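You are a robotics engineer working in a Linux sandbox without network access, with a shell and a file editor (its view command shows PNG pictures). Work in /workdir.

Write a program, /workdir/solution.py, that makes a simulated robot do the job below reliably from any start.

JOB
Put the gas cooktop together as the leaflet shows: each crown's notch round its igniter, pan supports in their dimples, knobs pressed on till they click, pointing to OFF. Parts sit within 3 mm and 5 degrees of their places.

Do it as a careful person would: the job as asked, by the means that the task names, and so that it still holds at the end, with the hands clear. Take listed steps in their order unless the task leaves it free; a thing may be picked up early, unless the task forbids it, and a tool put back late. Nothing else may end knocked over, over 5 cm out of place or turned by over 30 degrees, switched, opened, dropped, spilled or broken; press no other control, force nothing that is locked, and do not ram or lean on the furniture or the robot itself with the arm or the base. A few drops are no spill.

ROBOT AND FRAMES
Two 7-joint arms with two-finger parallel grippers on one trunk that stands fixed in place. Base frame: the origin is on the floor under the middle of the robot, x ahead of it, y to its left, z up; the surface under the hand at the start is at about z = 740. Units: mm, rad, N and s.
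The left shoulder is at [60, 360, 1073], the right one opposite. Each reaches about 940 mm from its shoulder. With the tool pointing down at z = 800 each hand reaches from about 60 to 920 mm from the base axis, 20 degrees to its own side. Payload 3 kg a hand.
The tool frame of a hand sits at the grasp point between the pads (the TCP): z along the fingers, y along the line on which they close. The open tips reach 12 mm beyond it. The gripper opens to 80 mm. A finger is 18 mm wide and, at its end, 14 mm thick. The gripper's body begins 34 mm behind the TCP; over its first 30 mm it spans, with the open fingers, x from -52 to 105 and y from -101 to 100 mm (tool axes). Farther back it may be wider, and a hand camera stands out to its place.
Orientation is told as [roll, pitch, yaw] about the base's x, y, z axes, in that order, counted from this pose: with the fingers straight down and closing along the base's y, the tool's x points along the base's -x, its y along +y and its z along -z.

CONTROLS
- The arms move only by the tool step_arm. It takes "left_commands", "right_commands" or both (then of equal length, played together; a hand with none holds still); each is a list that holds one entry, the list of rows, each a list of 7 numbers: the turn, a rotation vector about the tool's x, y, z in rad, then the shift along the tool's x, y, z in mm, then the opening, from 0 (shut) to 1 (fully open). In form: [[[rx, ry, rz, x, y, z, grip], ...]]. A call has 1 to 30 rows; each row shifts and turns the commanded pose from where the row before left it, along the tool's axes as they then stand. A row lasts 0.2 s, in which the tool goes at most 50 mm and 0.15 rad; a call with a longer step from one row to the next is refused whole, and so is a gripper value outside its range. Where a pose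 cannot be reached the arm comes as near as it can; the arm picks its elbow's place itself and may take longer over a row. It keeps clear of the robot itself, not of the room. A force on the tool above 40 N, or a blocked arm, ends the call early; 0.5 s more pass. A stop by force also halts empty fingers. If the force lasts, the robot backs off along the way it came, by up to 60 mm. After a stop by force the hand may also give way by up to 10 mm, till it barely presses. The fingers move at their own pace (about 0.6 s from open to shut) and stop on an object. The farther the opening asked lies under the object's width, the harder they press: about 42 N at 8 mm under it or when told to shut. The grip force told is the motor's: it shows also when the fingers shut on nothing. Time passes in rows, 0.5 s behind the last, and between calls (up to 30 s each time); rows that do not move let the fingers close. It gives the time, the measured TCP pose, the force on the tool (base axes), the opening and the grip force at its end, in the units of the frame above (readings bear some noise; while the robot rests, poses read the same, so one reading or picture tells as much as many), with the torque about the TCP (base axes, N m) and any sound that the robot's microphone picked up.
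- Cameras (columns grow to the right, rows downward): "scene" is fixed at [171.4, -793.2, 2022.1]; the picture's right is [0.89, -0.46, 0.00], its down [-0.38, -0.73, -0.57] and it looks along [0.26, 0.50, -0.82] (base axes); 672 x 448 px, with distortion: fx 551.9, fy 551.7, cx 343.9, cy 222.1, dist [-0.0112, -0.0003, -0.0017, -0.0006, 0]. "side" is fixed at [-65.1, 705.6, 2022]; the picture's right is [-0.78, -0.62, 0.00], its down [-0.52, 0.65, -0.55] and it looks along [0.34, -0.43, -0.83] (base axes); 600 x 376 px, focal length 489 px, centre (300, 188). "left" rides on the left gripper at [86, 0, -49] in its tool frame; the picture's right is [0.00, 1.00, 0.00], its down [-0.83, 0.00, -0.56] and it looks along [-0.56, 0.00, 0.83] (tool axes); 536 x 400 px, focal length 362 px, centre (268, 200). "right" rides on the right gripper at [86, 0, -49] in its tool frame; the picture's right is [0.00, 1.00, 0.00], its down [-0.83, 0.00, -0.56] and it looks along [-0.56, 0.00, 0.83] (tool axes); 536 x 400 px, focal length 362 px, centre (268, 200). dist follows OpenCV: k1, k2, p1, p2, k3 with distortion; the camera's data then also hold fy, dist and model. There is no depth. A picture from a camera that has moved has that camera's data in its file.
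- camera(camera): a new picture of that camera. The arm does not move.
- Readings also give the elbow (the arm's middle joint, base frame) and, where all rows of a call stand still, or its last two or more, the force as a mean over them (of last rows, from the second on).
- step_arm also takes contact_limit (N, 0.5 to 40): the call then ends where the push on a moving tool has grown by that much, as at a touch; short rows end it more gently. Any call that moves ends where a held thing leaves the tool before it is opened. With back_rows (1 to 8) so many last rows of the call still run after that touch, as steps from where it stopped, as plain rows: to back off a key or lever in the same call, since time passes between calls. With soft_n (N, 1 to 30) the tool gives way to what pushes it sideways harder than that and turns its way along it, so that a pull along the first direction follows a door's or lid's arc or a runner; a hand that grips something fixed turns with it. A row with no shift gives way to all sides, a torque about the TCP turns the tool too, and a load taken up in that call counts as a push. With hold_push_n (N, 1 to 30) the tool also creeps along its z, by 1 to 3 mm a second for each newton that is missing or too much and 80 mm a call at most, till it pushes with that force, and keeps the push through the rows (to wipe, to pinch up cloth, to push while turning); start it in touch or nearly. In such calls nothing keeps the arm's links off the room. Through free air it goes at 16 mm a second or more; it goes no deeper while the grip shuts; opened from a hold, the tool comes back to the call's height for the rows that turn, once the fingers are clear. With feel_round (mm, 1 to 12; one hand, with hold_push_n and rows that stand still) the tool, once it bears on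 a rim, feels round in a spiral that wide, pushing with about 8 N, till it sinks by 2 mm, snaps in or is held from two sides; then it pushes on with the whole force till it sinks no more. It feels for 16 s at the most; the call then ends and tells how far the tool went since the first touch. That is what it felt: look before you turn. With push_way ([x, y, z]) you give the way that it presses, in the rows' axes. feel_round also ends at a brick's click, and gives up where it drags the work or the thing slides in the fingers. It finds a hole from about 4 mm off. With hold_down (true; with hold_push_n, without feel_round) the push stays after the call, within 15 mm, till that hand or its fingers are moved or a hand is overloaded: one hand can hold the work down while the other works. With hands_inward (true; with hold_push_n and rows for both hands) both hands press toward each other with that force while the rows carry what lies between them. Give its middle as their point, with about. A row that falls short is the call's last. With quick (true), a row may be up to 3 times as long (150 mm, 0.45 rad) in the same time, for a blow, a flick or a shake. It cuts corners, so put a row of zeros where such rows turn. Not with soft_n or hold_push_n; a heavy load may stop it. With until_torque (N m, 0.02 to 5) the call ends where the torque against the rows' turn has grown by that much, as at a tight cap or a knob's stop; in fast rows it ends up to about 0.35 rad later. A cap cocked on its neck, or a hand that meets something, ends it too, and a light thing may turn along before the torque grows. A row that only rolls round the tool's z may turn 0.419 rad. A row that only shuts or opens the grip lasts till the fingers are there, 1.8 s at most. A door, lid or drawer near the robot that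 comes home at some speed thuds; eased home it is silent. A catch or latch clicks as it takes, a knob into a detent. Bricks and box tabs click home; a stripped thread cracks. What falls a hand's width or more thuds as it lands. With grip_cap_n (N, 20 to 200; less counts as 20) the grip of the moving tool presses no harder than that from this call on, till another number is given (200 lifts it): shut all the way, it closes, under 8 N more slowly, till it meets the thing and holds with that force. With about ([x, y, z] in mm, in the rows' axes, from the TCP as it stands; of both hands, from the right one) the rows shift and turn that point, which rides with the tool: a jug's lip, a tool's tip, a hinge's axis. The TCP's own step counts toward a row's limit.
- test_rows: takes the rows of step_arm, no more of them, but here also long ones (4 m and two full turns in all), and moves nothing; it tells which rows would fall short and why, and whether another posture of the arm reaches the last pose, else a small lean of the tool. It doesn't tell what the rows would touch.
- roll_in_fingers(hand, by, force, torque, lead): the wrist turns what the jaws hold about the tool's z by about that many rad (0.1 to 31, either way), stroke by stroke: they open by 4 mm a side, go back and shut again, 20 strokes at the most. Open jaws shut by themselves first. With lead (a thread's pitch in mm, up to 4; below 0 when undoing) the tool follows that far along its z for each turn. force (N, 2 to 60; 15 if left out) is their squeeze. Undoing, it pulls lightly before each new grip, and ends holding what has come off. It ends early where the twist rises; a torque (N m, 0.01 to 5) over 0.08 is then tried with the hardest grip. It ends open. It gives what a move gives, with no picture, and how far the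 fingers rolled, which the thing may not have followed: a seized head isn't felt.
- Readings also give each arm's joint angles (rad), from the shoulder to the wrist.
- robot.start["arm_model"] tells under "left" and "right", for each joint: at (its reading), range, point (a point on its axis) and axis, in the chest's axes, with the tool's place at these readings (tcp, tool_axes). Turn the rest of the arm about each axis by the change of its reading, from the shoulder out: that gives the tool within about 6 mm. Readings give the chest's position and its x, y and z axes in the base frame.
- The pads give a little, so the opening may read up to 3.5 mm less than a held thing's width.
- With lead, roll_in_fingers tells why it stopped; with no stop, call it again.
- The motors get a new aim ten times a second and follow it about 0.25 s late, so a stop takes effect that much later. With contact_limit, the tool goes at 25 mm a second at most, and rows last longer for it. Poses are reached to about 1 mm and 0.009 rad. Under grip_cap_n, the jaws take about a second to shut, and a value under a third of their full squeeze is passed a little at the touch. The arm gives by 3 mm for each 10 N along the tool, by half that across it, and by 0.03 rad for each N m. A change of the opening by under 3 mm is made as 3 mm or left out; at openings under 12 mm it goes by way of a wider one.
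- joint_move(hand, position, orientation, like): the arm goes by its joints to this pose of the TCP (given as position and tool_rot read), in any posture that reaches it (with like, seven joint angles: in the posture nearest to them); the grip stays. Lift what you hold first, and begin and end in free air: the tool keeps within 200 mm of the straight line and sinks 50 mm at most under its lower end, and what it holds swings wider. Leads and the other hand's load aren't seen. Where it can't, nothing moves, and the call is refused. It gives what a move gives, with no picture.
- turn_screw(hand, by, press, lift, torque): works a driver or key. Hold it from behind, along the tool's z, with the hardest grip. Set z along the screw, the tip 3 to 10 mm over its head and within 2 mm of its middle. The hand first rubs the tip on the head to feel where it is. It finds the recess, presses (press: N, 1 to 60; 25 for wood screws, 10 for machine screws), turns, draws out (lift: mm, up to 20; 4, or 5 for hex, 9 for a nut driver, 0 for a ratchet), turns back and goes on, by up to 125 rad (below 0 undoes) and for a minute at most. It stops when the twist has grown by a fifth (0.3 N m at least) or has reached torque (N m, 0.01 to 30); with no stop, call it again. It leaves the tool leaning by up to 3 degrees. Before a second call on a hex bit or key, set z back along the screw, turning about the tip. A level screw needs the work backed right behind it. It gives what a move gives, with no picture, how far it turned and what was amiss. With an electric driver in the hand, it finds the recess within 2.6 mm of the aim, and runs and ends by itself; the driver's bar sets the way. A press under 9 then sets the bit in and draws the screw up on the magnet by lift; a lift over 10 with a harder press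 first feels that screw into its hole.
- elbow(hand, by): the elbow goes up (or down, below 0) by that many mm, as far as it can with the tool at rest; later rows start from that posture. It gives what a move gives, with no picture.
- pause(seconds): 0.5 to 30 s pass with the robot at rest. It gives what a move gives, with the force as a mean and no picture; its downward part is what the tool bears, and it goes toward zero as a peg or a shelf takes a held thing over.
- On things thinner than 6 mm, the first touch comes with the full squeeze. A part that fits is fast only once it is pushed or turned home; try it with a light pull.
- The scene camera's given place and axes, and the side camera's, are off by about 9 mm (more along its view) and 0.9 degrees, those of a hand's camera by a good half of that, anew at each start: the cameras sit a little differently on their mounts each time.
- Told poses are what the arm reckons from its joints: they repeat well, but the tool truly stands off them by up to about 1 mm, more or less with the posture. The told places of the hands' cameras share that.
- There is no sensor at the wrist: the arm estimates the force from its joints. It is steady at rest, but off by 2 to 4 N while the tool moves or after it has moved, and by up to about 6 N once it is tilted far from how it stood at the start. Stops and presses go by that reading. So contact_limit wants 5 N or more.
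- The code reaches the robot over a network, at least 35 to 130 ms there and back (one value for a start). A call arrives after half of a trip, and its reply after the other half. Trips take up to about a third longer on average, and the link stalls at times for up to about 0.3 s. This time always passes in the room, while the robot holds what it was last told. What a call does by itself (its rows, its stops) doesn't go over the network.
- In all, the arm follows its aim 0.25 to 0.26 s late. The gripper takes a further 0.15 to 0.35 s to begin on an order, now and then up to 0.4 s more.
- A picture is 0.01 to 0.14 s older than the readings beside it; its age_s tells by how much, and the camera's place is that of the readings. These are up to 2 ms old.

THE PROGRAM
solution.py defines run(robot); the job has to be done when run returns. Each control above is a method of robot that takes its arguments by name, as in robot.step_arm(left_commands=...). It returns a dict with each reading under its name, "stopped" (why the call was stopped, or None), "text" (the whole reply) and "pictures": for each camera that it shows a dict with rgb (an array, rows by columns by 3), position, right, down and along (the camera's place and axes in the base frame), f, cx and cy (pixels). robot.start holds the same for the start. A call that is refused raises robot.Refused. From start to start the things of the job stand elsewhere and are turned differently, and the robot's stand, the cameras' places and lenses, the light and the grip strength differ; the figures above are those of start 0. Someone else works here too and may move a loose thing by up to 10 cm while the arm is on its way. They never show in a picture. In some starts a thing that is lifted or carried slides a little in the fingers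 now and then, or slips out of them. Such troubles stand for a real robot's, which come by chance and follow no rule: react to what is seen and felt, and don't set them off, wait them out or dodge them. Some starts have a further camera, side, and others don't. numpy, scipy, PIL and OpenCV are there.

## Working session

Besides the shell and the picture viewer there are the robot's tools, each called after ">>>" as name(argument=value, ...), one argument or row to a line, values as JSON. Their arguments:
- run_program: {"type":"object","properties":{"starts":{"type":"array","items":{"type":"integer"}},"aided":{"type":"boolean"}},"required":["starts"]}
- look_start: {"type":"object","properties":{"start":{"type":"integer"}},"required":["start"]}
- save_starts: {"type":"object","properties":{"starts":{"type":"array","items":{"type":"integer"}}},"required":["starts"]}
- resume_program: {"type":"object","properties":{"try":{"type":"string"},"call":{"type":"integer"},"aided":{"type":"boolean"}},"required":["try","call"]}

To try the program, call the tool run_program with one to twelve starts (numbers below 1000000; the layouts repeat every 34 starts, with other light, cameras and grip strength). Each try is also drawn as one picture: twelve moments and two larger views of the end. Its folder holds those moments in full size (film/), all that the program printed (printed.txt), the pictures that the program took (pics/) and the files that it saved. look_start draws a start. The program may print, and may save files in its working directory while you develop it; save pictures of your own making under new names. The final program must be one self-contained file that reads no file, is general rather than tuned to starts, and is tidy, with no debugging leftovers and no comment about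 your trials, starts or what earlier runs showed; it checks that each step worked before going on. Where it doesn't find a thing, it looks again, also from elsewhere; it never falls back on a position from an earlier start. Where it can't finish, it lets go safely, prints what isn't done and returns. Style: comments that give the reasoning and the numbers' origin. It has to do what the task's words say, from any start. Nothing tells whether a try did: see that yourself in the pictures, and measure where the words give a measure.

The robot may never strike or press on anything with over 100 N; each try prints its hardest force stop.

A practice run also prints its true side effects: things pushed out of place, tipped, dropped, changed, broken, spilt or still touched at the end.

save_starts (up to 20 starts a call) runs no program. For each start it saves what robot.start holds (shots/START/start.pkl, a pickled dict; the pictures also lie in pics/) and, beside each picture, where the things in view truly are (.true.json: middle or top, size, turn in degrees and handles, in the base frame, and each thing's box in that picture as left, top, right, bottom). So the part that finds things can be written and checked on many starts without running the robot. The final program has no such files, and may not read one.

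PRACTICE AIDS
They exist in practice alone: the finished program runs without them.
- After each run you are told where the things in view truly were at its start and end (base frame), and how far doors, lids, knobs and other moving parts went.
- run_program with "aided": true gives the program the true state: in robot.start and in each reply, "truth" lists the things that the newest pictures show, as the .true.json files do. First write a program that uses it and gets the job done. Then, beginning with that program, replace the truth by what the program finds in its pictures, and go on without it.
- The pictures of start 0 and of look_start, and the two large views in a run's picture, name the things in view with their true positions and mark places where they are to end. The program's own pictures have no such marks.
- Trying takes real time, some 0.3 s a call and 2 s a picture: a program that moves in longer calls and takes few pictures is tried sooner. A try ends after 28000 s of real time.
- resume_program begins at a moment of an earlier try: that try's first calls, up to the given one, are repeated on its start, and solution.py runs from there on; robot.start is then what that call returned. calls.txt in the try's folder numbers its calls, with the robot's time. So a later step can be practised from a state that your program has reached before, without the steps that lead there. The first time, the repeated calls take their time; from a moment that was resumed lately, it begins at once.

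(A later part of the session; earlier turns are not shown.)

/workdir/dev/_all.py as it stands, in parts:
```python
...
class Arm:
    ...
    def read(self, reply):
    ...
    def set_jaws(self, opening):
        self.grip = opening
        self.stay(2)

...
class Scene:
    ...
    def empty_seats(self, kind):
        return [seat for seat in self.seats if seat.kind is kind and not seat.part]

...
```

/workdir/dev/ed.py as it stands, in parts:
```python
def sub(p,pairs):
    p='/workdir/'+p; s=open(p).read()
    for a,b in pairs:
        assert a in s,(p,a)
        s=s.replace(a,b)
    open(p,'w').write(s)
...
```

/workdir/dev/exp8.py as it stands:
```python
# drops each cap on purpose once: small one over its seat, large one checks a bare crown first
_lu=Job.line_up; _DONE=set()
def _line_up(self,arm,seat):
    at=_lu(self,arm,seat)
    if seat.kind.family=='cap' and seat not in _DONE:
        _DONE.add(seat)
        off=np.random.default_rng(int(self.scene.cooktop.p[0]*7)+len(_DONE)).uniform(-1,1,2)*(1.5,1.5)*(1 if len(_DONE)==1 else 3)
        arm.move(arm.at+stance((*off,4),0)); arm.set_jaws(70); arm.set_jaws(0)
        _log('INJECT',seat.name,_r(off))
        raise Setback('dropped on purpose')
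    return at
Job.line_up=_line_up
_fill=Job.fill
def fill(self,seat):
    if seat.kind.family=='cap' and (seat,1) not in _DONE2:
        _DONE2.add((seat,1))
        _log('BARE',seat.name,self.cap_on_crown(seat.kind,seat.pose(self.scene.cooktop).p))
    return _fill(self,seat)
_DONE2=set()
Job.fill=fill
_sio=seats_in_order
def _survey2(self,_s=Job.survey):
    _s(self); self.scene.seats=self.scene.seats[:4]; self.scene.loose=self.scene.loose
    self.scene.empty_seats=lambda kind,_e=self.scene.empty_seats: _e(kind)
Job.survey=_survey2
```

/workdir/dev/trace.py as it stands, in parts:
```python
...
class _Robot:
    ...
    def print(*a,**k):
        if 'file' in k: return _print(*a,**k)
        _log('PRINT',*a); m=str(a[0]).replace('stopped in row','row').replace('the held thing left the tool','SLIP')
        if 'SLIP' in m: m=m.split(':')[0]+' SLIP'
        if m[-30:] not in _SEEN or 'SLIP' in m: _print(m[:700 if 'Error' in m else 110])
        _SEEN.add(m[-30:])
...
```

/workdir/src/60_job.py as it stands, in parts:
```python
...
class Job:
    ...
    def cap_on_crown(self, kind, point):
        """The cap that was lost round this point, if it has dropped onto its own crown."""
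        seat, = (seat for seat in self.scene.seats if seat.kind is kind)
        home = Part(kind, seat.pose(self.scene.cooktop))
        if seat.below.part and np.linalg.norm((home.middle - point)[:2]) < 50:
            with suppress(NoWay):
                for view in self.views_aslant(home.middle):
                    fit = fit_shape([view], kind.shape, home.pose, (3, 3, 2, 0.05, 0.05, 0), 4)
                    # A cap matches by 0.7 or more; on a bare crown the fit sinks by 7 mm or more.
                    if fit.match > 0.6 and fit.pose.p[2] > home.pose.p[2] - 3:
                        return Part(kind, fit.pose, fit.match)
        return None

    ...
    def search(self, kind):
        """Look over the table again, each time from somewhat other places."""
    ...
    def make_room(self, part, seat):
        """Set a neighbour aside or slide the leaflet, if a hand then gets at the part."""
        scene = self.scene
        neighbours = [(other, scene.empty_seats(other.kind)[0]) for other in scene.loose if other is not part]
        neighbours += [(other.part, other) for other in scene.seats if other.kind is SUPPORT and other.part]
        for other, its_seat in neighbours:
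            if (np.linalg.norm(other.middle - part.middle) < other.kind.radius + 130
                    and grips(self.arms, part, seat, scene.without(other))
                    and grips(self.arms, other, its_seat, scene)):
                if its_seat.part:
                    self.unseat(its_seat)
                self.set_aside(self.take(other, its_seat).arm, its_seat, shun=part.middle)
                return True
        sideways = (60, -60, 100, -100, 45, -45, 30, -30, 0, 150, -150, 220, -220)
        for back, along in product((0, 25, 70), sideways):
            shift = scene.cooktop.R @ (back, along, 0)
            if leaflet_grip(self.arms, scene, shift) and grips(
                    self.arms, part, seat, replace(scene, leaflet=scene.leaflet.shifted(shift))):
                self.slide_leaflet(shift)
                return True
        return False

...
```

```bash
cd /workdir && for s in 384 385 386 387 389 390; do echo == $s; grep -h "BARE\|INJECT\|fit cap_on_crown\|ROUND" runs/052_start$s/trace.txt | cut -c1-150; done
```

```text
== 384
  145     fit cap_on_crown m0.38 n174 d [-1.7, 2.1, -3.9] rpy[-0.7, 4.4, -0.0] -> [453.3, 211.7, 806.1] -0.1
  148     fit cap_on_crown m0.49 n172 d [-0.5, 0.9, -6.1] rpy[2.9, 0.3, 0.0] -> [454.5, 210.5, 803.9] -0.0
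  152     fit cap_on_crown m0.46 n173 d [-1.6, 0.8, -5.1] rpy[-2.2, 1.7, -0.0] -> [453.4, 210.5, 804.9] -0.1
  152 BARE large cap None
  175 INJECT large cap [1.1, -0.4]
  220     fit cap_on_crown m0.52 n133 d [-1.6, 2.5, -3.8] rpy[1.9, 4.1, 0.1] -> [453.2, 17.1, 806.2] 0.0
  222     fit cap_on_crown m0.53 n130 d [-0.3, 0.7, -5.6] rpy[6.1, -1.0, -0.1] -> [454.5, 15.4, 804.4] -0.1
  227     fit cap_on_crown m0.44 n132 d [-1.4, 0.4, -4.1] rpy[-0.9, 6.4, -0.1] -> [453.3, 15.1, 805.9] -0.1
  227 BARE small cap None
  258 INJECT small cap [1.6, -0.8]
  268     fit cap_on_crown m0.84 n137 d [-0.5, 1.2, 0.2] rpy[0.2, -0.0, -0.0] -> [454.3, 15.9, 810.2] -0.1
  268 ROUND small cap [456.0, 13.0, 844.0] [([454.3, 15.8, 817.7], 0.0, 0.84)] []
== 385
  145     fit cap_on_crown m0.23 n184 d [-1.5, 1.2, -4.0] rpy[0.6, 4.5, 0.0] -> [503.2, 161.6, 806.0] 0.1
  148     fit cap_on_crown m0.40 n185 d [1.0, 2.5, -4.0] rpy[1.7, 3.0, 0.0] -> [505.8, 162.9, 806.0] 0.1
  152     fit cap_on_crown m0.27 n189 d [-3.9, -1.6, -0.6] rpy[-5.0, 3.6, -0.2] -> [500.9, 158.8, 809.4] -0.1
  152 BARE large cap None
  176 INJECT large cap [-0.1, -0.3]
  222     fit cap_on_crown m0.30 n131 d [-2.4, -1.4, -3.7] rpy[-2.8, 3.6, -0.1] -> [502.4, -36.0, 806.3] -0.1
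  225     fit cap_on_crown m0.38 n130 d [-0.2, -2.2, -4.0] rpy[-4.6, 1.0, -0.0] -> [504.7, -36.8, 806.0] -0.0
  229     fit cap_on_crown m0.33 n131 d [-3.0, 0.8, -3.5] rpy[0.3, 4.8, 0.0] -> [501.9, -33.8, 806.5] 0.0
  229 BARE small cap None
  256 INJECT small cap [3.4, 2.7]
  258     fit cap_on_crown m0.74 n132 d [-1.0, 0.6, -0.4] rpy[-0.1, 0.1, -0.0] -> [503.8, -34.1, 809.6] 0.0
  258 ROUND small cap [508.0, -32.0, 843.0] [([503.9, -34.0, 817.1], 0.0, 0.74)] []
== 386
  146     fit cap_on_crown m0.25 n176 d [-1.9, 0.5, -2.5] rpy[2.2, 4.8, 0.1] -> [553.0, 111.0, 807.5] 0.2
  148     fit cap_on_crown m0.40 n173 d [1.2, 1.5, -4.4] rpy[1.1, 2.8, 0.0] -> [556.2, 112.1, 805.6] 0.1
  153     fit cap_on_crown m0.32 n176 d [-2.3, -1.7, -2.4] rpy[-4.2, 2.9, -0.1] -> [552.6, 108.9, 807.6] -0.0
  153 BARE large cap None
  178 INJECT large cap [-1.3, 0.9]
  228     fit cap_on_crown m0.19 n145 d [-1.9, -1.4, -2.9] rpy[-4.2, 2.3, -0.1] -> [553.4, -85.9, 807.1] -0.0
  232     fit cap_on_crown m0.37 n140 d [0.5, -0.1, -4.7] rpy[-9.9, 0.1, -0.0] -> [555.7, -84.6, 805.3] 0.1
  237     fit cap_on_crown m0.25 n142 d [-1.0, 0.2, -4.1] rpy[0.4, 6.4, 0.0] -> [554.2, -84.3, 805.9] 0.1
  237 BARE small cap None
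  263 INJECT small cap [4.1, -3.1]
  266     fit cap_on_crown m0.75 n145 d [-0.6, -0.1, -0.2] rpy[-0.2, 0.1, -0.0] -> [554.6, -84.5, 809.8] 0.1
  266 ROUND small cap [558.0, -88.0, 843.0] [([554.7, -84.5, 817.3], 0.0, 0.75)] []
== 387
  155     fit cap_on_crown m0.23 n191 d [-1.7, 1.5, -3.5] rpy[-0.1, 5.8, -0.0] -> [403.6, 261.7, 806.5] 0.0
  158     fit cap_on_crown m0.42 n191 d [0.5, 1.1, -5.5] rpy[1.3, 2.0, 0.0] -> [405.8, 261.2, 804.5] 0.1
  162     fit cap_on_crown m0.33 n190 d [-1.0, -0.1, -4.9] rpy[-3.1, 1.2, -0.0] -> [404.3, 260.1, 805.1] 0.0
  162 BARE large cap None
  186 INJECT large cap [-0.8, 0.2]
  228     fit cap_on_crown m0.41 n144 d [0.0, -0.2, -5.3] rpy[2.3, 2.2, 0.0] -> [405.4, 65.0, 804.7] 0.1
  231     fit cap_on_crown m0.46 n142 d [-0.1, -0.7, -6.2] rpy[2.6, -0.8, -0.0] -> [405.3, 64.4, 803.8] 0.0
  235     fit cap_on_crown m0.36 n145 d [-1.3, -1.1, -5.1] rpy[0.8, 4.1, 0.0] -> [404.1, 64.0, 804.9] 0.1
  235 BARE small cap None
  266 INJECT small cap [-0.8, -0.6]
  276     fit cap_on_crown m0.90 n149 d [1.5, -0.7, 0.2] rpy[0.4, 0.5, 0.0] -> [406.9, 64.5, 810.2] 0.0
  276 ROUND small cap [404.0, 64.0, 844.0] [([407.0, 64.4, 817.7], 1.0, 0.9)] []
== 389
   96 ROUND large crown [646.0, 506.0, 836.0] [([647.0, 508.0, 755.0], 0.0, 0.7)] []
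  178     fit cap_on_crown m0.30 n169 d [-1.2, 0.1, -5.1] rpy[0.5, 3.1, 0.0] -> [403.9, 260.0, 804.9] -0.0
  181     fit cap_on_crown m0.50 n167 d [-0.6, -0.2, -6.7] rpy[1.8, 0.4, 0.0] -> [404.5, 259.7, 803.3] -0.1
  185     fit cap_on_crown m0.39 n171 d [-2.0, -0.6, -4.4] rpy[-2.9, 2.0, -0.1] -> [403.1, 259.4, 805.6] -0.1
  185 BARE large cap None
  208 ROUND large cap [498.0, 568.0, 842.0] [([497.6, 568.1, 747.5], 0.0, 1.0)] []
  231 INJECT large cap [1.3, 1.2]
  272     fit cap_on_crown m0.42 n128 d [-0.3, 0.7, -4.7] rpy[2.2, 2.6, 0.1] -> [404.6, 65.6, 805.3] -0.0
  274     fit cap_on_crown m0.43 n128 d [0.8, 0.3, -5.6] rpy[3.2, -0.8, -0.0] -> [405.7, 65.3, 804.4] -0.1
  278     fit cap_on_crown m0.40 n129 d [-0.9, -0.6, -4.0] rpy[-0.8, 4.5, -0.0] -> [404.0, 64.3, 806.0] -0.1
  278 BARE small cap None
  307 ROUND small cap [429.0, -126.0, 844.0] [([444.1, -219.9, 743.5], 180.0, 1.0)] []
== 390
  148     fit cap_on_crown m0.42 n166 d [0.6, 0.1, -6.4] rpy[0.7, 2.0, 0.0] -> [506.3, 60.2, 803.6] -0.1
  150     fit cap_on_crown m0.52 n165 d [0.5, -0.5, -7.4] rpy[1.8, -0.1, -0.0] -> [506.1, 59.7, 802.6] -0.1
  155     fit cap_on_crown m0.47 n167 d [-0.0, -0.1, -5.5] rpy[-1.4, 2.2, -0.0] -> [505.6, 60.1, 804.5] -0.2
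  155 BARE large cap None
  180 INJECT large cap [-0.7, -0.4]
  229     fit cap_on_crown m0.22 n130 d [-3.2, -0.7, -3.0] rpy[-4.5, 2.3, -0.1] -> [502.0, -135.5, 807.0] -0.2
  232     fit cap_on_crown m0.37 n127 d [-1.0, 0.1, -4.4] rpy[-10.5, -0.2, 0.0] -> [504.3, -134.7, 805.6] -0.1
  236     fit cap_on_crown m0.30 n128 d [-1.6, 1.4, -3.7] rpy[0.7, 4.3, 0.0] -> [503.6, -133.4, 806.3] -0.1
  236 BARE small cap None
  263 INJECT small cap [-3.0, 2.4]
  266     fit cap_on_crown m0.78 n130 d [0.3, -0.7, -0.5] rpy[-0.2, 0.3, -0.0] -> [505.5, -135.5, 809.5] -0.1
  266 ROUND small cap [501.0, -133.0, 844.0] [([505.6, -135.5, 817.0], 0.0, 0.78)] []
```

```bash
cd /workdir && python - <<'EOF'
import sys; sys.path.insert(0,'dev')
from ed import sub
sub('src/60_job.py',[
('''                    # A cap matches by 0.7 or more; on a bare crown the fit sinks by 7 mm or more.
''','''                    # A cap matches by 0.7 or more; a bare crown matches less, and draws the fit down.
'''),
('''        neighbours = [(other, scene.empty_seats(other.kind)[0]) for other in scene.loose if other is not part]
''','''        neighbours = [(other, its_seat) for other in scene.loose if other is not part
                      for its_seat in scene.empty_seats(other.kind)[:1]]
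'''),
])
sub('dev/exp8.py',[('set_jaws(70)','set_jaws(80)'),("self.scene.seats=self.scene.seats[:4]; self.scene.loose=self.scene.loose","pass")])
EOF
python dev/build.py dev/trace.py dev/exp8.py
```

```text
2163 lines
```

>>> run_program(
  starts=[389,391,392,393],
)

```text
start 389: the program ran to its end; ended at 547 s after 417 calls; force stops 0; side effects: none; picture: runs/053_start389/film.png
truly, at the start (base frame, mm): large burner crown middle [647.0, 507.0, 751.0], turned 85.0 degrees; large burner cap middle [498.0, 568.0, 746.0], turned -113.0 degrees; pan support middle [312.0, 560.0, 762.0], turned -174.0 degrees; spindle seal middle [780.0, -120.0, 744.0], turned 35.0 degrees; small burner crown middle [602.0, -456.0, 751.0], turned -159.0 degrees; small burner cap middle [464.0, -406.0, 746.0], turned 93.0 degrees; pan support middle [311.0, -259.0, 762.0], turned -102.0 degrees; spindle seal middle [550.0, -224.0, 744.0], turned 121.0 degrees; cooktop knob middle [524.0, -319.0, 753.0], turned 120.0 degrees; cooktop knob middle [640.0, -113.0, 753.0], turned 7.0 degrees; leaflet middle [768.0, 176.0, 873.0], turned -77.0 degrees
truly, at the end (base frame, mm): large burner crown middle [405.0, 260.0, 804.0], turned -89.0 degrees; large burner cap middle [404.0, 260.0, 816.0], turned -151.0 degrees; pan support middle [405.0, 260.0, 812.0], turned 90.0 degrees; spindle seal middle [350.0, -78.0, 794.0], turned 35.0 degrees; small burner crown middle [406.0, 65.0, 804.0], turned -89.0 degrees; small burner cap middle [405.0, 65.0, 816.0], turned 154.0 degrees; pan support middle [405.0, 65.0, 812.0], turned 0.0 degrees; spindle seal middle [460.0, -78.0, 794.0], turned 142.0 degrees; cooktop knob middle [460.0, -78.0, 805.0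], turned -89.0 degrees; cooktop knob middle [350.0, -78.0, 805.0], turned -94.0 degrees
large crown SLIP
large cap: dropped on purpose
small cap SLIP
small cap: dropped on purpose
pan support over the large burner: the pan support doesn't show where it was
The cooktop is put together.
time 547 real 425 cpu 33 calls 417 pics 106

start 391: the program ran to its end; ended at 565 s after 383 calls; force stops 0; side effects: none; picture: runs/053_start391/film.png
truly, at the start (base frame, mm): large burner crown middle [595.0, 483.0, 751.0], turned 88.0 degrees; large burner cap middle [484.0, 503.0, 746.0], turned -145.0 degrees; pan support middle [311.0, 516.0, 762.0], turned -98.0 degrees; spindle seal middle [525.0, -257.0, 744.0], turned -139.0 degrees; small burner crown middle [336.0, -174.0, 751.0], turned 89.0 degrees; small burner cap middle [615.0, -421.0, 746.0], turned -48.0 degrees; pan support middle [337.0, -359.0, 762.0], turned 37.0 degrees; spindle seal middle [631.0, -266.0, 744.0], turned 17.0 degrees; cooktop knob middle [882.0, -225.0, 753.0], turned 9.0 degrees; cooktop knob middle [647.0, -345.0, 753.0], turned 90.0 degrees; leaflet middle [769.0, 133.0, 873.0], turned -108.0 degrees
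truly, at the end (base frame, mm): large burner crown middle [405.0, 261.0, 804.0], turned -87.0 degrees; large burner cap middle [405.0, 261.0, 816.0], turned 176.0 degrees; pan support middle [405.0, 65.0, 812.0], turned -90.0 degrees; spindle seal middle [460.0, -78.0, 794.0], turned -99.0 degrees; small burner crown middle [405.0, 66.0, 804.0], turned -92.0 degrees; small burner cap middle [405.0, 65.0, 816.0], turned -10.0 degrees; pan support middle [404.0, 261.0, 812.0], turned 0.0 degrees; spindle seal middle [350.0, -78.0, 794.0], turned 118.0 degrees; cooktop knob middle [350.0, -78.0, 805.0], turned -90.0 degrees; cooktop knob middle [460.0, -78.0, 805.0], turned -90.0 degrees
large cap: dropped on purpose
small cap: dropped on purpose
The cooktop is put together.
time 565 real 436 cpu 32 calls 383 pics 96

start 392: the program ran to its end; ended at 505 s after 369 calls; force stops 0; side effects: none; picture: runs/053_start392/film.png
truly, at the start (base frame, mm): large burner crown middle [750.0, 282.0, 751.0], turned -47.0 degrees; large burner cap middle [634.0, 427.0, 746.0], turned 103.0 degrees; pan support middle [409.0, 409.0, 762.0], turned -166.0 degrees; spindle seal middle [613.0, -353.0, 744.0], turned 79.0 degrees; small burner crown middle [614.0, -474.0, 751.0], turned -45.0 degrees; small burner cap middle [797.0, -331.0, 746.0], turned 160.0 degrees; pan support middle [406.0, -476.0, 762.0], turned 177.0 degrees; spindle seal middle [579.0, -552.0, 744.0], turned 165.0 degrees; cooktop knob middle [756.0, -432.0, 753.0], turned 162.0 degrees; cooktop knob middle [877.0, -422.0, 753.0], turned -170.0 degrees
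truly, at the end (base frame, mm): large burner crown middle [506.0, 110.0, 804.0], turned -89.0 degrees; large burner cap middle [505.0, 110.0, 816.0], turned 63.0 degrees; pan support middle [505.0, 110.0, 812.0], turned -180.0 degrees; small burner crown middle [506.0, -85.0, 804.0], turned -90.0 degrees; small burner cap middle [505.0, -84.0, 816.0], turned 142.0 degrees; pan support middle [505.0, -86.0, 812.0], turned -180.0 degrees; cooktop knob middle [560.0, -228.0, 805.0], turned -90.0 degrees; cooktop knob middle [450.0, -228.0, 805.0], turned -93.0 degrees
large cap: dropped on purpose
small cap: dropped on purpose
The cooktop is put together.
time 504 real 370 cpu 25 calls 369 pics 93

start 393: the program ran to its end; ended at 603 s after 449 calls; force stops 0; side effects: none; picture: runs/053_start393/film.png
truly, at the start (base frame, mm): large burner crown middle [569.0, 240.0, 751.0], turned 117.0 degrees; large burner cap middle [755.0, 304.0, 746.0], turned -100.0 degrees; pan support middle [470.0, 425.0, 762.0], turned 178.0 degrees; spindle seal middle [767.0, -297.0, 744.0], turned -25.0 degrees; small burner crown middle [822.0, -546.0, 751.0], turned -123.0 degrees; small burner cap middle [704.0, -470.0, 746.0], turned -110.0 degrees; pan support middle [399.0, -457.0, 762.0], turned 90.0 degrees; spindle seal middle [610.0, -637.0, 744.0], turned -56.0 degrees; cooktop knob middle [570.0, -505.0, 753.0], turned -150.0 degrees; cooktop knob middle [861.0, -325.0, 753.0], turned 145.0 degrees; leaflet middle [856.0, -1.0, 873.0], turned -96.0 degrees
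truly, at the end (base frame, mm): large burner crown middle [505.0, 60.0, 804.0], turned -92.0 degrees; large burner cap middle [505.0, 60.0, 816.0], turned -145.0 degrees; pan support middle [505.0, 60.0, 812.0], turned -180.0 degrees; small burner crown middle [506.0, -135.0, 804.0], turned -90.0 degrees; small burner cap middle [505.0, -135.0, 816.0], turned -70.0 degrees; pan support middle [505.0, -134.0, 812.0], turned 90.0 degrees; cooktop knob middle [560.0, -278.0, 805.0], turned -89.0 degrees; cooktop knob middle [450.0, -278.0, 805.0], turned -92.0 degrees
large cap SLIP
large cap: dropped on purpose
small cap: dropped on purpose
pan support over the large burner SLIP
near knob: the knob doesn't sit right
The cooktop is put together.
time 603 real 473 cpu 53 calls 449 pics 115
```

```bash
cd /workdir && cat > dev/t_knob.py <<'EOF'
import glob,re,numpy as np
rows=[]
for p in('032','033','037','039','047','049','051','053'):
  for f in sorted(glob.glob(f'/workdir/runs/{p}_*/trace.txt')):
    L=open(f).read().split('\n'); took=None
    for i,l in enumerate(L):
        m=re.search(r'TOOK (far|near) knob (\w+) c\S+ (\[.*?\]) (\[.*?\]) (\w+)',l)
        if m: took=m; sh=[]; tool=None
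        if took:
            m=re.search(r'put_home . \d+ .*?\} (\[.*?\]) (\[.*?\])',l)
            if m: tool=eval(m[2])[2]
            m=re.search(r'fit seen_home m(\S+) n\d+ d \[.*?\] rpy\[(.*?)\] -> \[.*?\] (\S+)',l)
            if m: sh.append(float(m[3]))
            if re.search(r'SEATED (far|near) knob|the knob doesn.t sit',l):
                rows.append((f.split('/')[-2],took[1],took[2],eval(took[4])[2],tool,sh,'SEATED' in l)); took=None
import pickle
y=np.array([r[5][0] for r in rows]); print(len(y),'mean',y.mean(),'sd',y.std(),np.percentile(y,[0,5,25,50,75,95,100]))
for w in('far','near'):
    y=np.array([r[5][0] for r in rows if r[1]==w]); print(w,len(y),y.mean().round(2),y.std().round(2))
t=np.array([r[4] for r in rows]); y=np.array([r[5][0] for r in rows])
for a in range(-180,180,30):
    k=(t>=a)&(t<a+30)
    if k.any(): print(a,k.sum(),y[k].mean().round(2),y[k].std().round(2))
for r in rows:
    if abs(r[5][0])>2.3: print(r)
EOF
python dev/t_knob.py; grep -n "knob" runs/053_start389/trace.txt | cut -c1-120
```

```text
181 mean 0.035359116022099436 sd 1.1820800602436952 [-4.2 -2.5 -0.5  0.1  0.7  1.7  3.8]
far 88 0.22 0.99
near 93 -0.14 1.32
-180 12 -0.53 1.18
-150 1 -0.3 0.0
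-120 6 -0.27 0.72
-90 7 0.19 1.22
-60 2 -1.0 0.1
0 4 -1.48 1.58
60 6 0.22 0.5
90 117 0.1 1.16
120 17 0.69 0.61
150 9 -0.33 1.55
('033_start227', 'far', 'right', 0.0, 100.3, [-3.0, -2.5], True)
('037_start251', 'near', 'left', 0.0, -69.8, [2.9], True)
('039_start239', 'near', 'right', 0.0, -170.4, [-4.2, -4.0], False)
('039_start239', 'near', 'right', 0.0, 100.1, [-2.5], True)
('039_start241', 'near', 'right', 0.0, 100.2, [-2.6], True)
('039_start242', 'near', 'right', 0.0, 10.1, [-3.7, -3.4], False)
('047_start321', 'near', 'right', 0.0, 170.4, [2.6], True)
('047_start344', 'far', 'right', 0.0, 100.1, [-3.1], True)
('047_start360', 'near', 'right', 0.0, 109.4, [3.8, 3.7], False)
('047_start368', 'near', 'right', 0.0, 110.0, [3.3, 3.3], False)
('051_start392', 'far', 'right', 0.0, 100.2, [-2.6], True)
('053_start389', 'near', 'right', 0.0, 100.4, [-3.0, -2.8], True)
('053_start392', 'near', 'right', 0.0, 99.9, [-2.5], True)
('053_start393', 'near', 'right', 0.0, 160.5, [-3.4, -3.2], False)
48:      knob [525.0, -319.0] -150 m0.97 
49:      knob [640.0, -113.0] 98 m0.94 
456:  474 TOOK far knob right c2.6 [524.3, -318.4, 763.0] [-40.3, 0.0, 0.0] direct
476:  497 SEATED far knob []
490:  510 TOOK near knob right c2.8 [639.6, -112.9, 763.0] [197.6, 0.0, 0.0] direct
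510:  529 SEATED near knob []
```

```bash
cd /workdir && python dev/build.py && cp -r src /tmp/src_054 && python - <<'EOF'
import ast,re
s=open('solution.py').read(); ast.parse(s)
print(max(map(len,s.split('\n'))), len(s.split('\n')))
print([l for l in s.split('\n') if re.search(r'open\(|pickle|truth|_log|\bstart\b.*\d|trial|debug',l)])
EOF
python -m pyflakes solution.py 2>&1 | head; sed -n 1,82p src/00_head.py
```

```text
2059 lines
110 2060
['    for start, end in zip(kind.mark, kind.mark[1:]):', '        side = np.linspace(start, end, 9)[1:-1]', '    for start, end in zip(path, path[1:]):', '        yield from np.linspace(start, end, int(count) + 1)[1:]', '        self.shoulder = np.add(robot.start["chest position"], robot.start["arm_model"][side]["point"][1])', '            start = backed_off(arm.at, 60)', '        arm.go(start, pace=10.0)']
python3.13: No module named pyflakes
"""Assemble the gas cooktop in the leaflet's order: crowns, caps, pan supports, seals, knobs.

Everything is measured with the two hand cameras, by fitting the known shapes of the
things to the edges in the pictures.  The printed plate of the cooktop doubles as the
target on which each camera's mount is calibrated.  A part is looked at again just before
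it is gripped, in the fingers just before it is set down, and once more on its seat.

A part that has been moved or has slipped is looked for anew.  One that can only be fetched
with a slanting hand is first set down on a free spot, and one that lies upside down is turned
over by passing it to the other hand.

Lengths are in mm and angles in rad.  The sizes of the things and of the hand were
measured in close-up pictures; heights of a thing count from its underside.
"""
from contextlib import suppress
from dataclasses import dataclass, field, replace
from functools import cached_property, lru_cache
from itertools import islice, product

import cv2
import numpy as np
from scipy.ndimage import gaussian_filter1d, map_coordinates, maximum_filter
from scipy.spatial.transform import Rotation

UP = np.array([0.0, 0.0, 1.0])
TABLE_Z = 740.0
PLATE_Z = TABLE_Z + 50.0        # the steel plate lies on a slab of worktop


# ---------------------------------------------------------------------------- poses

def turn(vector):
    return Rotation.from_rotvec(vector).as_matrix()


def wrap(angle, period=2 * np.pi):
    return (angle + period / 2) % period - period / 2


def unit(vector):
    return vector / np.linalg.norm(vector)


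def heading(angle):
    return np.array([np.cos(angle), np.sin(angle), 0.0])


@dataclass
class Pose:
    """Where a frame stands: its origin, and its axes as columns."""
    p: np.ndarray
    R: np.ndarray

    @staticmethod
    def level(x, y, z, yaw=0.0):
        return Pose(np.array([x, y, z], float), turn(yaw * UP))

    def __call__(self, points):
        return np.asarray(points, float) @ self.R.T + self.p

    def __mul__(self, inner):
        return Pose(self(inner.p), self.R @ inner.R)

    def inverse(self):
        return Pose(-self.p @ self.R, self.R.T)

    def shifted(self, shift):
        return Pose(self.p + shift, self.R)

    def moved(self, step, frame):
        """Shifted by step[:3] along the frame's axes and turned by step[3:] about them."""
        return frame * Pose(np.asarray(step[:3], float), turn(step[3:])) * frame.inverse() * self

    @property
    def yaw(self):
        return np.arctan2(self.R[1, 0], self.R[0, 0])

    @property
    def tilt(self):
        return np.arccos(np.clip(self.R[2, 2], -1, 1))
```

```bash
cd /workdir && cat src/40_arm.py src/50_room.py
```

```text
# ---------------------------------------------------------------------------- the arms

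FULL_OPENING = 80.0
TOOL_DOWN = np.diag([-1.0, 1.0, -1.0])


class Setback(Exception):
    """A step didn't work; it may be tried again after a fresh look."""


class NoWay(Setback):
    """An arm can't get to where it is wanted; nothing has moved."""


def stance(point, yaw, lean=0.0, roll=0.0):
    """A pose of the tool as x, y, z, yaw, lean and roll.

    The camera looks toward the yaw, which is not wrapped since the wrist has end stops.
    A positive lean points the fingers the same way and brings the camera underneath.
    Without roll the jaws close on the level.
    """
    return np.array([*point, yaw, lean, roll], float)


def tool_pose(at):
    return Pose(at[:3], Rotation.from_euler("xyz", (at[5], -at[4], at[3])).as_matrix() @ TOOL_DOWN)


def stance_of(tool, near_yaw):
    roll, pitch, yaw = Rotation.from_matrix(tool.R @ TOOL_DOWN).as_euler("xyz")
    return stance(tool.p, near_yaw + wrap(yaw - near_yaw), -pitch, roll)


def apart(one, other):
    """How far two stances are apart, with turns counted as arcs of 100 mm radius."""
    return np.linalg.norm((one - other) * (1, 1, 1, 100, 100, 100))


def raised(at, by):
    return at + stance(by * UP, 0)


def backed_off(at, by):
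    return at - stance(by * tool_pose(at).R[:, 2], 0)


def between(path, pace, turning=0.14):
    """Stances along a path, at most pace (mm) and turning (rad) apart, without the first one."""
    for start, end in zip(path, path[1:]):
        leg = end - start
        # In a leaning hand, yaw and roll turn about nearly the same axis and may add up.
        angle = np.hypot(abs(leg[3]) + abs(leg[5]), leg[4])
        count = np.ceil(max(np.linalg.norm(leg[:3]) / pace, angle / turning, 1))
        yield from np.linspace(start, end, int(count) + 1)[1:]


class Arm:
    def __init__(self, robot, side):
        self.robot, self.side = robot, side
        self.outward = 1 if side == "left" else -1
        self.shoulder = np.add(robot.start["chest position"], robot.start["arm_model"][side]["point"][1])
        self.mount = np.zeros(6)
        self.heard = ""
        self.refused = []               # stances that it has turned out not to reach
        self.read(robot.start)
        self.grip = self.opening        # the opening asked for
        self.load = None                # the part in the fingers
        self.hold = None                # its pose in the tool frame

    def read(self, reply):
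        self.tool = Pose(np.array(reply[self.side + "_position"], float),
                         Rotation.from_euler("xyz", reply[self.side + "_tool_rot"]).as_matrix() @ TOOL_DOWN)
        # With the tool downward, the joints that turn about the vertical add up to its yaw;
        # the left arm's are mirrored.
        joints = reply[self.side + "_joint angles"]
        yaw = self.outward * (joints[6] - joints[0] - joints[2]) if self.tool.R[2, 2] < -0.5 else 0.0
        self.at = stance_of(self.tool, yaw)
        # Near the robot the first and third joints turn against each other, by up to 5.7 rad.
        self.wound = abs(joints[0] - joints[2]) > 2.4
        self.opening = reply[self.side + "_gripper_width"]
        self.elbow = np.array(reply[self.side + "_elbow"], float)
        self.heard += str(reply.get("heard", ""))

    def commands(self, stances):
        rows, last = [], self.tool
        for at in stances:
            step = last.inverse() * tool_pose(at)
            rows.append([*Rotation.from_matrix(step.R).as_rotvec(), *step.p,
                         np.clip(self.grip / FULL_OPENING, 0, 1)])
            last = tool_pose(at)
        return {self.side + "_commands": [np.array(rows).tolist()]}

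    def play(self, stances, **options):
        """One call through these stances; tells why it was stopped, if it was."""
        reply = self.robot.step_arm(**self.commands(stances), **options)
        self.read(reply)
        if "out of reach" in reply["text"] and not reply["stopped"] and apart(self.at, stances[-1]) > 4:
            self.refused.append(stances[-1])
            return "out of reach"
        return reply["stopped"]

    def stay(self, rows, **options):
        """One call whose rows stand still."""
        still = [0.0] * 6 + [min(self.grip / FULL_OPENING, 1.0)]
        reply = self.robot.step_arm(**{self.side + "_commands": [[still] * rows]}, **options)
        self.read(reply)
        return reply["stopped"]

    def move(self, *path, pace=45.0, **options):
        """Go through these stances in straight lines; still rows keep the corners sharp."""
        stances = []
        for leg in zip((self.at, *path), path):
            if len(path) == 1 or apart(*leg) > 0.01:
                stances += [*between(leg, pace), leg[1]]
        for chunk in np.array_split(stances + [path[-1]], len(stances) // 30 + 1):
            # Rows are steps, so each call has to begin where the one before was to end.
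            if np.linalg.norm(self.at[:3] - chunk[0][:3]) > pace + 4:
                return "it fell short"
            stopped = self.play(chunk, **options)
            if stopped:
                return stopped
        return "it fell short" if np.linalg.norm(self.at[:3] - path[-1][:3]) > 6 else None

    def go(self, *path, **options):
        stopped = self.move(*path, **options)
        if stopped:
            raise Setback(f"the {self.side} arm was stopped: {stopped}")

    def can_follow(self, path):
        """Whether the robot itself finds the path within reach and clear of its own body."""
        stances = list(between([self.at, *path], 400.0, 1.2))
        return "fall short" not in self.robot.test_rows(**self.commands(stances))["text"]

    def raise_elbow(self):
        """From move to move the elbow drifts aside, toward the wall and the joints' ends."""
        aside = np.cross(heading(self.bearing(self.wrist(self.at).p)), self.elbow - self.shoulder)[2]
        if abs(aside) > 90 and self.tool.R[2, 2] < -0.5:
            self.read(self.robot.elbow(hand=self.side, by=abs(aside) / 2))

    def unwind(self):
        """Turn the shoulder's joints back to their middles; the hand has to be stretched ahead."""
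        self.raise_elbow()
        self.read(self.robot.joint_move(hand=self.side, position=self.at[:3].tolist(), orientation=[0, 0, 0],
                                        like=[0, 0, 0, 2.0, 0, 1.15, 0]))

    def set_jaws(self, opening):
        self.grip = opening
        self.stay(2)

    def look(self):
        picture = self.robot.camera(camera=self.side)["pictures"][self.side]
        return View(picture, self.tool.p, self.opening, self.mount)

    def wrist(self, at):
        """The wrist's frame, with z back along the forearm and y along the hinge, inward.

        It lies 210 mm behind the TCP and 88 mm aside.  The elbow is taken to stand upright,
        327 mm from the shoulder and 393 mm from the wrist; the forearm aims 0.21 rad over it.
        """
        along = tool_pose(at).R[:, 2]
        behind = at[:3] - 210 * along
        forearm = self.shoulder - behind
        for _ in range(2):
            hinge = unit(np.cross(along, forearm))
            wrist = behind + 88 * np.cross(hinge, along)
            back = self.shoulder - wrist
            reach = np.linalg.norm(back)
            rise = np.arccos(np.clip((reach ** 2 + 393 ** 2 - 327 ** 2) / (2 * 393 * reach), -1, 1)) + 0.21
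            forearm = turn(rise * unit(np.cross(back, UP))) @ back / reach
        hinge = -self.outward * unit(np.cross(along, forearm))
        return Pose(wrist, np.column_stack([np.cross(hinge, forearm), hinge, forearm]))

    def bearing(self, point):
        return np.arctan2(point[1] - self.shoulder[1], point[0] - self.shoulder[0])

    def strain(self, at):
        """0 for an easy stance, 1 at the edge of what the arm should be asked for.

        The wrist can be 719 mm from the shoulder at most, and at 205 mm the arm folds onto itself.
        The last joint turns 164 degrees either way from a middle that lies 45 degrees inward.
        """
        reach = np.linalg.norm(self.wrist(at).p - self.shoulder)
        twist = abs(np.degrees(at[3] - self.middle_yaw(at)))
        return max((reach - 640) / 75, (280 - reach) / 60, (twist - 110) / 45, 0)

    def has_refused(self, at):
        return any(apart(raised(at, other[2] - at[2]), other) < 40 for other in self.refused)

    def middle_yaw(self, point):
        return self.bearing(point) - np.radians(45) * self.outward

    def unwound(self, at):
        """The same pose, with the yaw counted from the middle of the wrist's range."""
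        middle = self.middle_yaw(at)
        return stance(at[:3], middle + wrap(at[3] - middle), *at[4:])

    def drawn_in(self, at):
        """The stance moved toward the shoulder, if that is needed to reach it with ease."""
        inward = stance(-10 * heading(self.bearing(at)), 0)
        return min((at + k * inward for k in range(30)), key=lambda near: max(self.strain(near), 0.6))

    def outlook(self, aim, height, back, yaw):
        """The stance whose camera looks at the aim from this high, and from about this far back."""
        def from_back(back):
            aimed = stance((0, 0, 0), yaw, np.arctan2(back, height) - CAMERA_TILT)
            camera = aim + height * UP - back * heading(yaw)
            return aimed + stance(camera - tool_pose(aimed)(CAMERA_IN_TOOL.p), 0)

        stances = [from_back(back + more) for more in sorted(range(-100, 300, 10), key=abs)]
        return min(stances, key=lambda at: max(self.strain(at), 0.7))


# ---------------------------------------------------------------------------- keeping clear

# Clearances, from the least that the arm's landing error of 1 mm allows to an ample one.
MARGINS = (2.5, 5.0, 10.0, 17.5)


def skin(xs, ys, zs, spacing):
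    """Points all over the faces of a box."""
    points = box(*[np.linspace(*span, int(abs(span[1] - span[0]) / spacing) + 2) for span in (xs, ys, zs)])
    on_face = np.isclose(points, points.min(axis=0)) | np.isclose(points, points.max(axis=0))
    return points[on_face.any(axis=1)]


# The hand in the tool frame: its body, which widens toward the flange, the plug on one side of
# it, the camera and its bracket on the other, and the last link with the handle that lies along the body.
HAND = np.vstack([skin((-22, 22), (-103, 103), (-34, -55), 7), skin((-32, 32), (-103, 103), (-55, -110), 14),
                  skin((-53, -22), (-17, 17), (-44, -82), 7), skin((72, 112), (-16, 16), (-46, -85), 7),
                  skin((22, 72), (-16, 16), (-58, -85), 9), skin((-38, 38), (-92, 92), (-108, -155), 19),
                  lathe([(48, z) for z in range(-105, -300, -20)], sides=16)])
# The forearm in the wrist's frame: the motor on the hinge, the strut on its inward side, and the
# barrel.  Each is 8 mm oversize, since the elbow doesn't always stand upright.
FOREARM = np.vstack([lathe([(62, y) for y in np.linspace(-66, 138, 15)], sides=24)[:, (0, 2, 1)],
                     skin((-50, 50), (60, 130), (20, 170), 16),
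                     lathe([(68, z) for z in range(170, 310, 20)], sides=24)])


@lru_cache
def hand_points(opening):
    inner = opening / 2
    finger = np.vstack([skin((-9, 9), (inner, inner + 15), (12.5, -5), 5),
                        skin((-11, 11), (inner + 8, inner + 21), (-5, -14), 6),
                        skin((-12, 12), (inner + 10, inner + 27), (-14, -34), 6)])
    return np.vstack([finger, finger * (1, -1, 1), HAND])


@lru_cache
def part_points(kind):
    if kind is SUPPORT:
        return np.vstack([skin(*zip(piece.points.min(axis=0), piece.points.max(axis=0)), 7)
                          for piece in kind.shape])
    return lathe(product(np.linspace(2, kind.radius, 6), (0, kind.height)), sides=24)


def arm_points(arm, at, opening, load=None):
    """Points of the hand, of what it holds (in the tool frame), and of the wrist and forearm."""
    hand = hand_points(round(opening)) if load is None else np.vstack([hand_points(round(opening)), load])
    return np.vstack([tool_pose(at)(hand), arm.wrist(at)(FOREARM)])


class Relief:
    """The heights of what stands on the table, grown by each of the margins.

    A hand that is clear of these heights is also clear all the way straight up.
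    """
    CELL = 2.5
    CORNER = np.array([-100.0, -1100.0])

    def __init__(self, bodies):
        heights = np.zeros((640, 960), np.float32)
        for body in sorted(bodies, key=lambda points: points[:, 2].max()):
            hull = cv2.convexHull(np.round((body[:, :2] - self.CORNER) / self.CELL)[:, ::-1].astype(np.int32))
            cv2.fillConvexPoly(heights, hull, float(body[:, 2].max()))
        self.grown = {}
        for margin in MARGINS:
            size = 2 * round(margin / self.CELL) + 1
            disc = cv2.getStructuringElement(cv2.MORPH_ELLIPSE, (size, size))
            self.grown[margin] = cv2.dilate(heights, disc) + 0.7 * margin

    def shortfall(self, points, margin):
        """How far the points have to be raised to keep the margin; below zero if they do."""
        cells = np.round((points[:, :2] - self.CORNER) / self.CELL).astype(int)
        heights = self.grown[margin]
        return (heights[tuple(np.clip(cells, 0, np.subtract(heights.shape, 1)).T)] - points[:, 2]).max()

    def clearance(self, points):
        return max((margin for margin in MARGINS if self.shortfall(points, margin) <= 0), default=0.0)


def headroom(at):
    """How far a hand may sink; as it leans, the camera or the plug comes down toward the table."""
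    return tool_pose(at)(HAND)[:, 2].min() - TABLE_Z - 6


def stance_cost(arm, at, opening, relief):
    """How awkward a stance is, counting the way straight down to it; infinite if it won't do."""
    strain = max(arm.strain(at), arm.strain(raised(at, 80)))
    if strain > 1 or headroom(at) < 0 or arm.has_refused(at):
        return np.inf
    clearance = relief.clearance(arm_points(arm, at, opening))
    if not clearance:
        return np.inf
    across = max(0, -arm.outward * at[1]) / 300
    return (20 / clearance + 3 * strain ** 4 + 5 * abs(at[4]) + 30 * abs(at[5]) + across
            + 0.1 * abs(at[3] - arm.bearing(at)))


def routes(arm, goal, relief, lowest):
    """Ways to the goal, the best first: straight up, across on one level, straight down.

    The way across may draw back toward the robot at either end, to pass round the leaflet,
    and the hand turns between those two points.
    """
    load = None if arm.load is None else arm.hold(part_points(arm.load.kind))
    opening = max(arm.grip, arm.opening)
    higher = []
    shifts = [(0, 0), (-70, 0), (-150, 0), (-250, 0), (0, 90 * arm.outward), (100, 0)]
    for first, last in sorted(product(shifts, repeat=2), key=lambda pair: np.abs(pair).sum()):
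        flat = [arm.at, arm.at + stance((*first, 0), 0), goal + stance((*last, 0), 0), goal]
        flat = [np.r_[at[:2], lowest, at[3:]] for at in flat]
        rise = 0.0
        for at in (flat[0], *between(flat, 15.0, 0.12)):
            # Near its ends the way may be as tight as the ends are.
            away = min(apart(at, flat[0]), apart(at, flat[-1]))
            margin = MARGINS[int(min(away / 15, 3))]
            rise = max(rise, relief.shortfall(arm_points(arm, at, opening, load), margin))
        heights = np.repeat(np.maximum(lowest + rise, (arm.at[2], goal[2])), 2)
        path = [np.r_[at[:2], height, at[3:]] for at, height in zip(flat, heights)] + [goal]
        if max(arm.strain(at) for at in between(path, 40.0, 0.3)) <= max(1.03, arm.strain(arm.at)):
            if lowest + rise <= max(lowest + 25, min(arm.at[2], goal[2])):
                yield path
            else:
                higher.append((4 * rise + np.abs((first, last)).sum(), path))
    yield from (path for _, path in sorted(higher, key=lambda entry: entry[0]))
```

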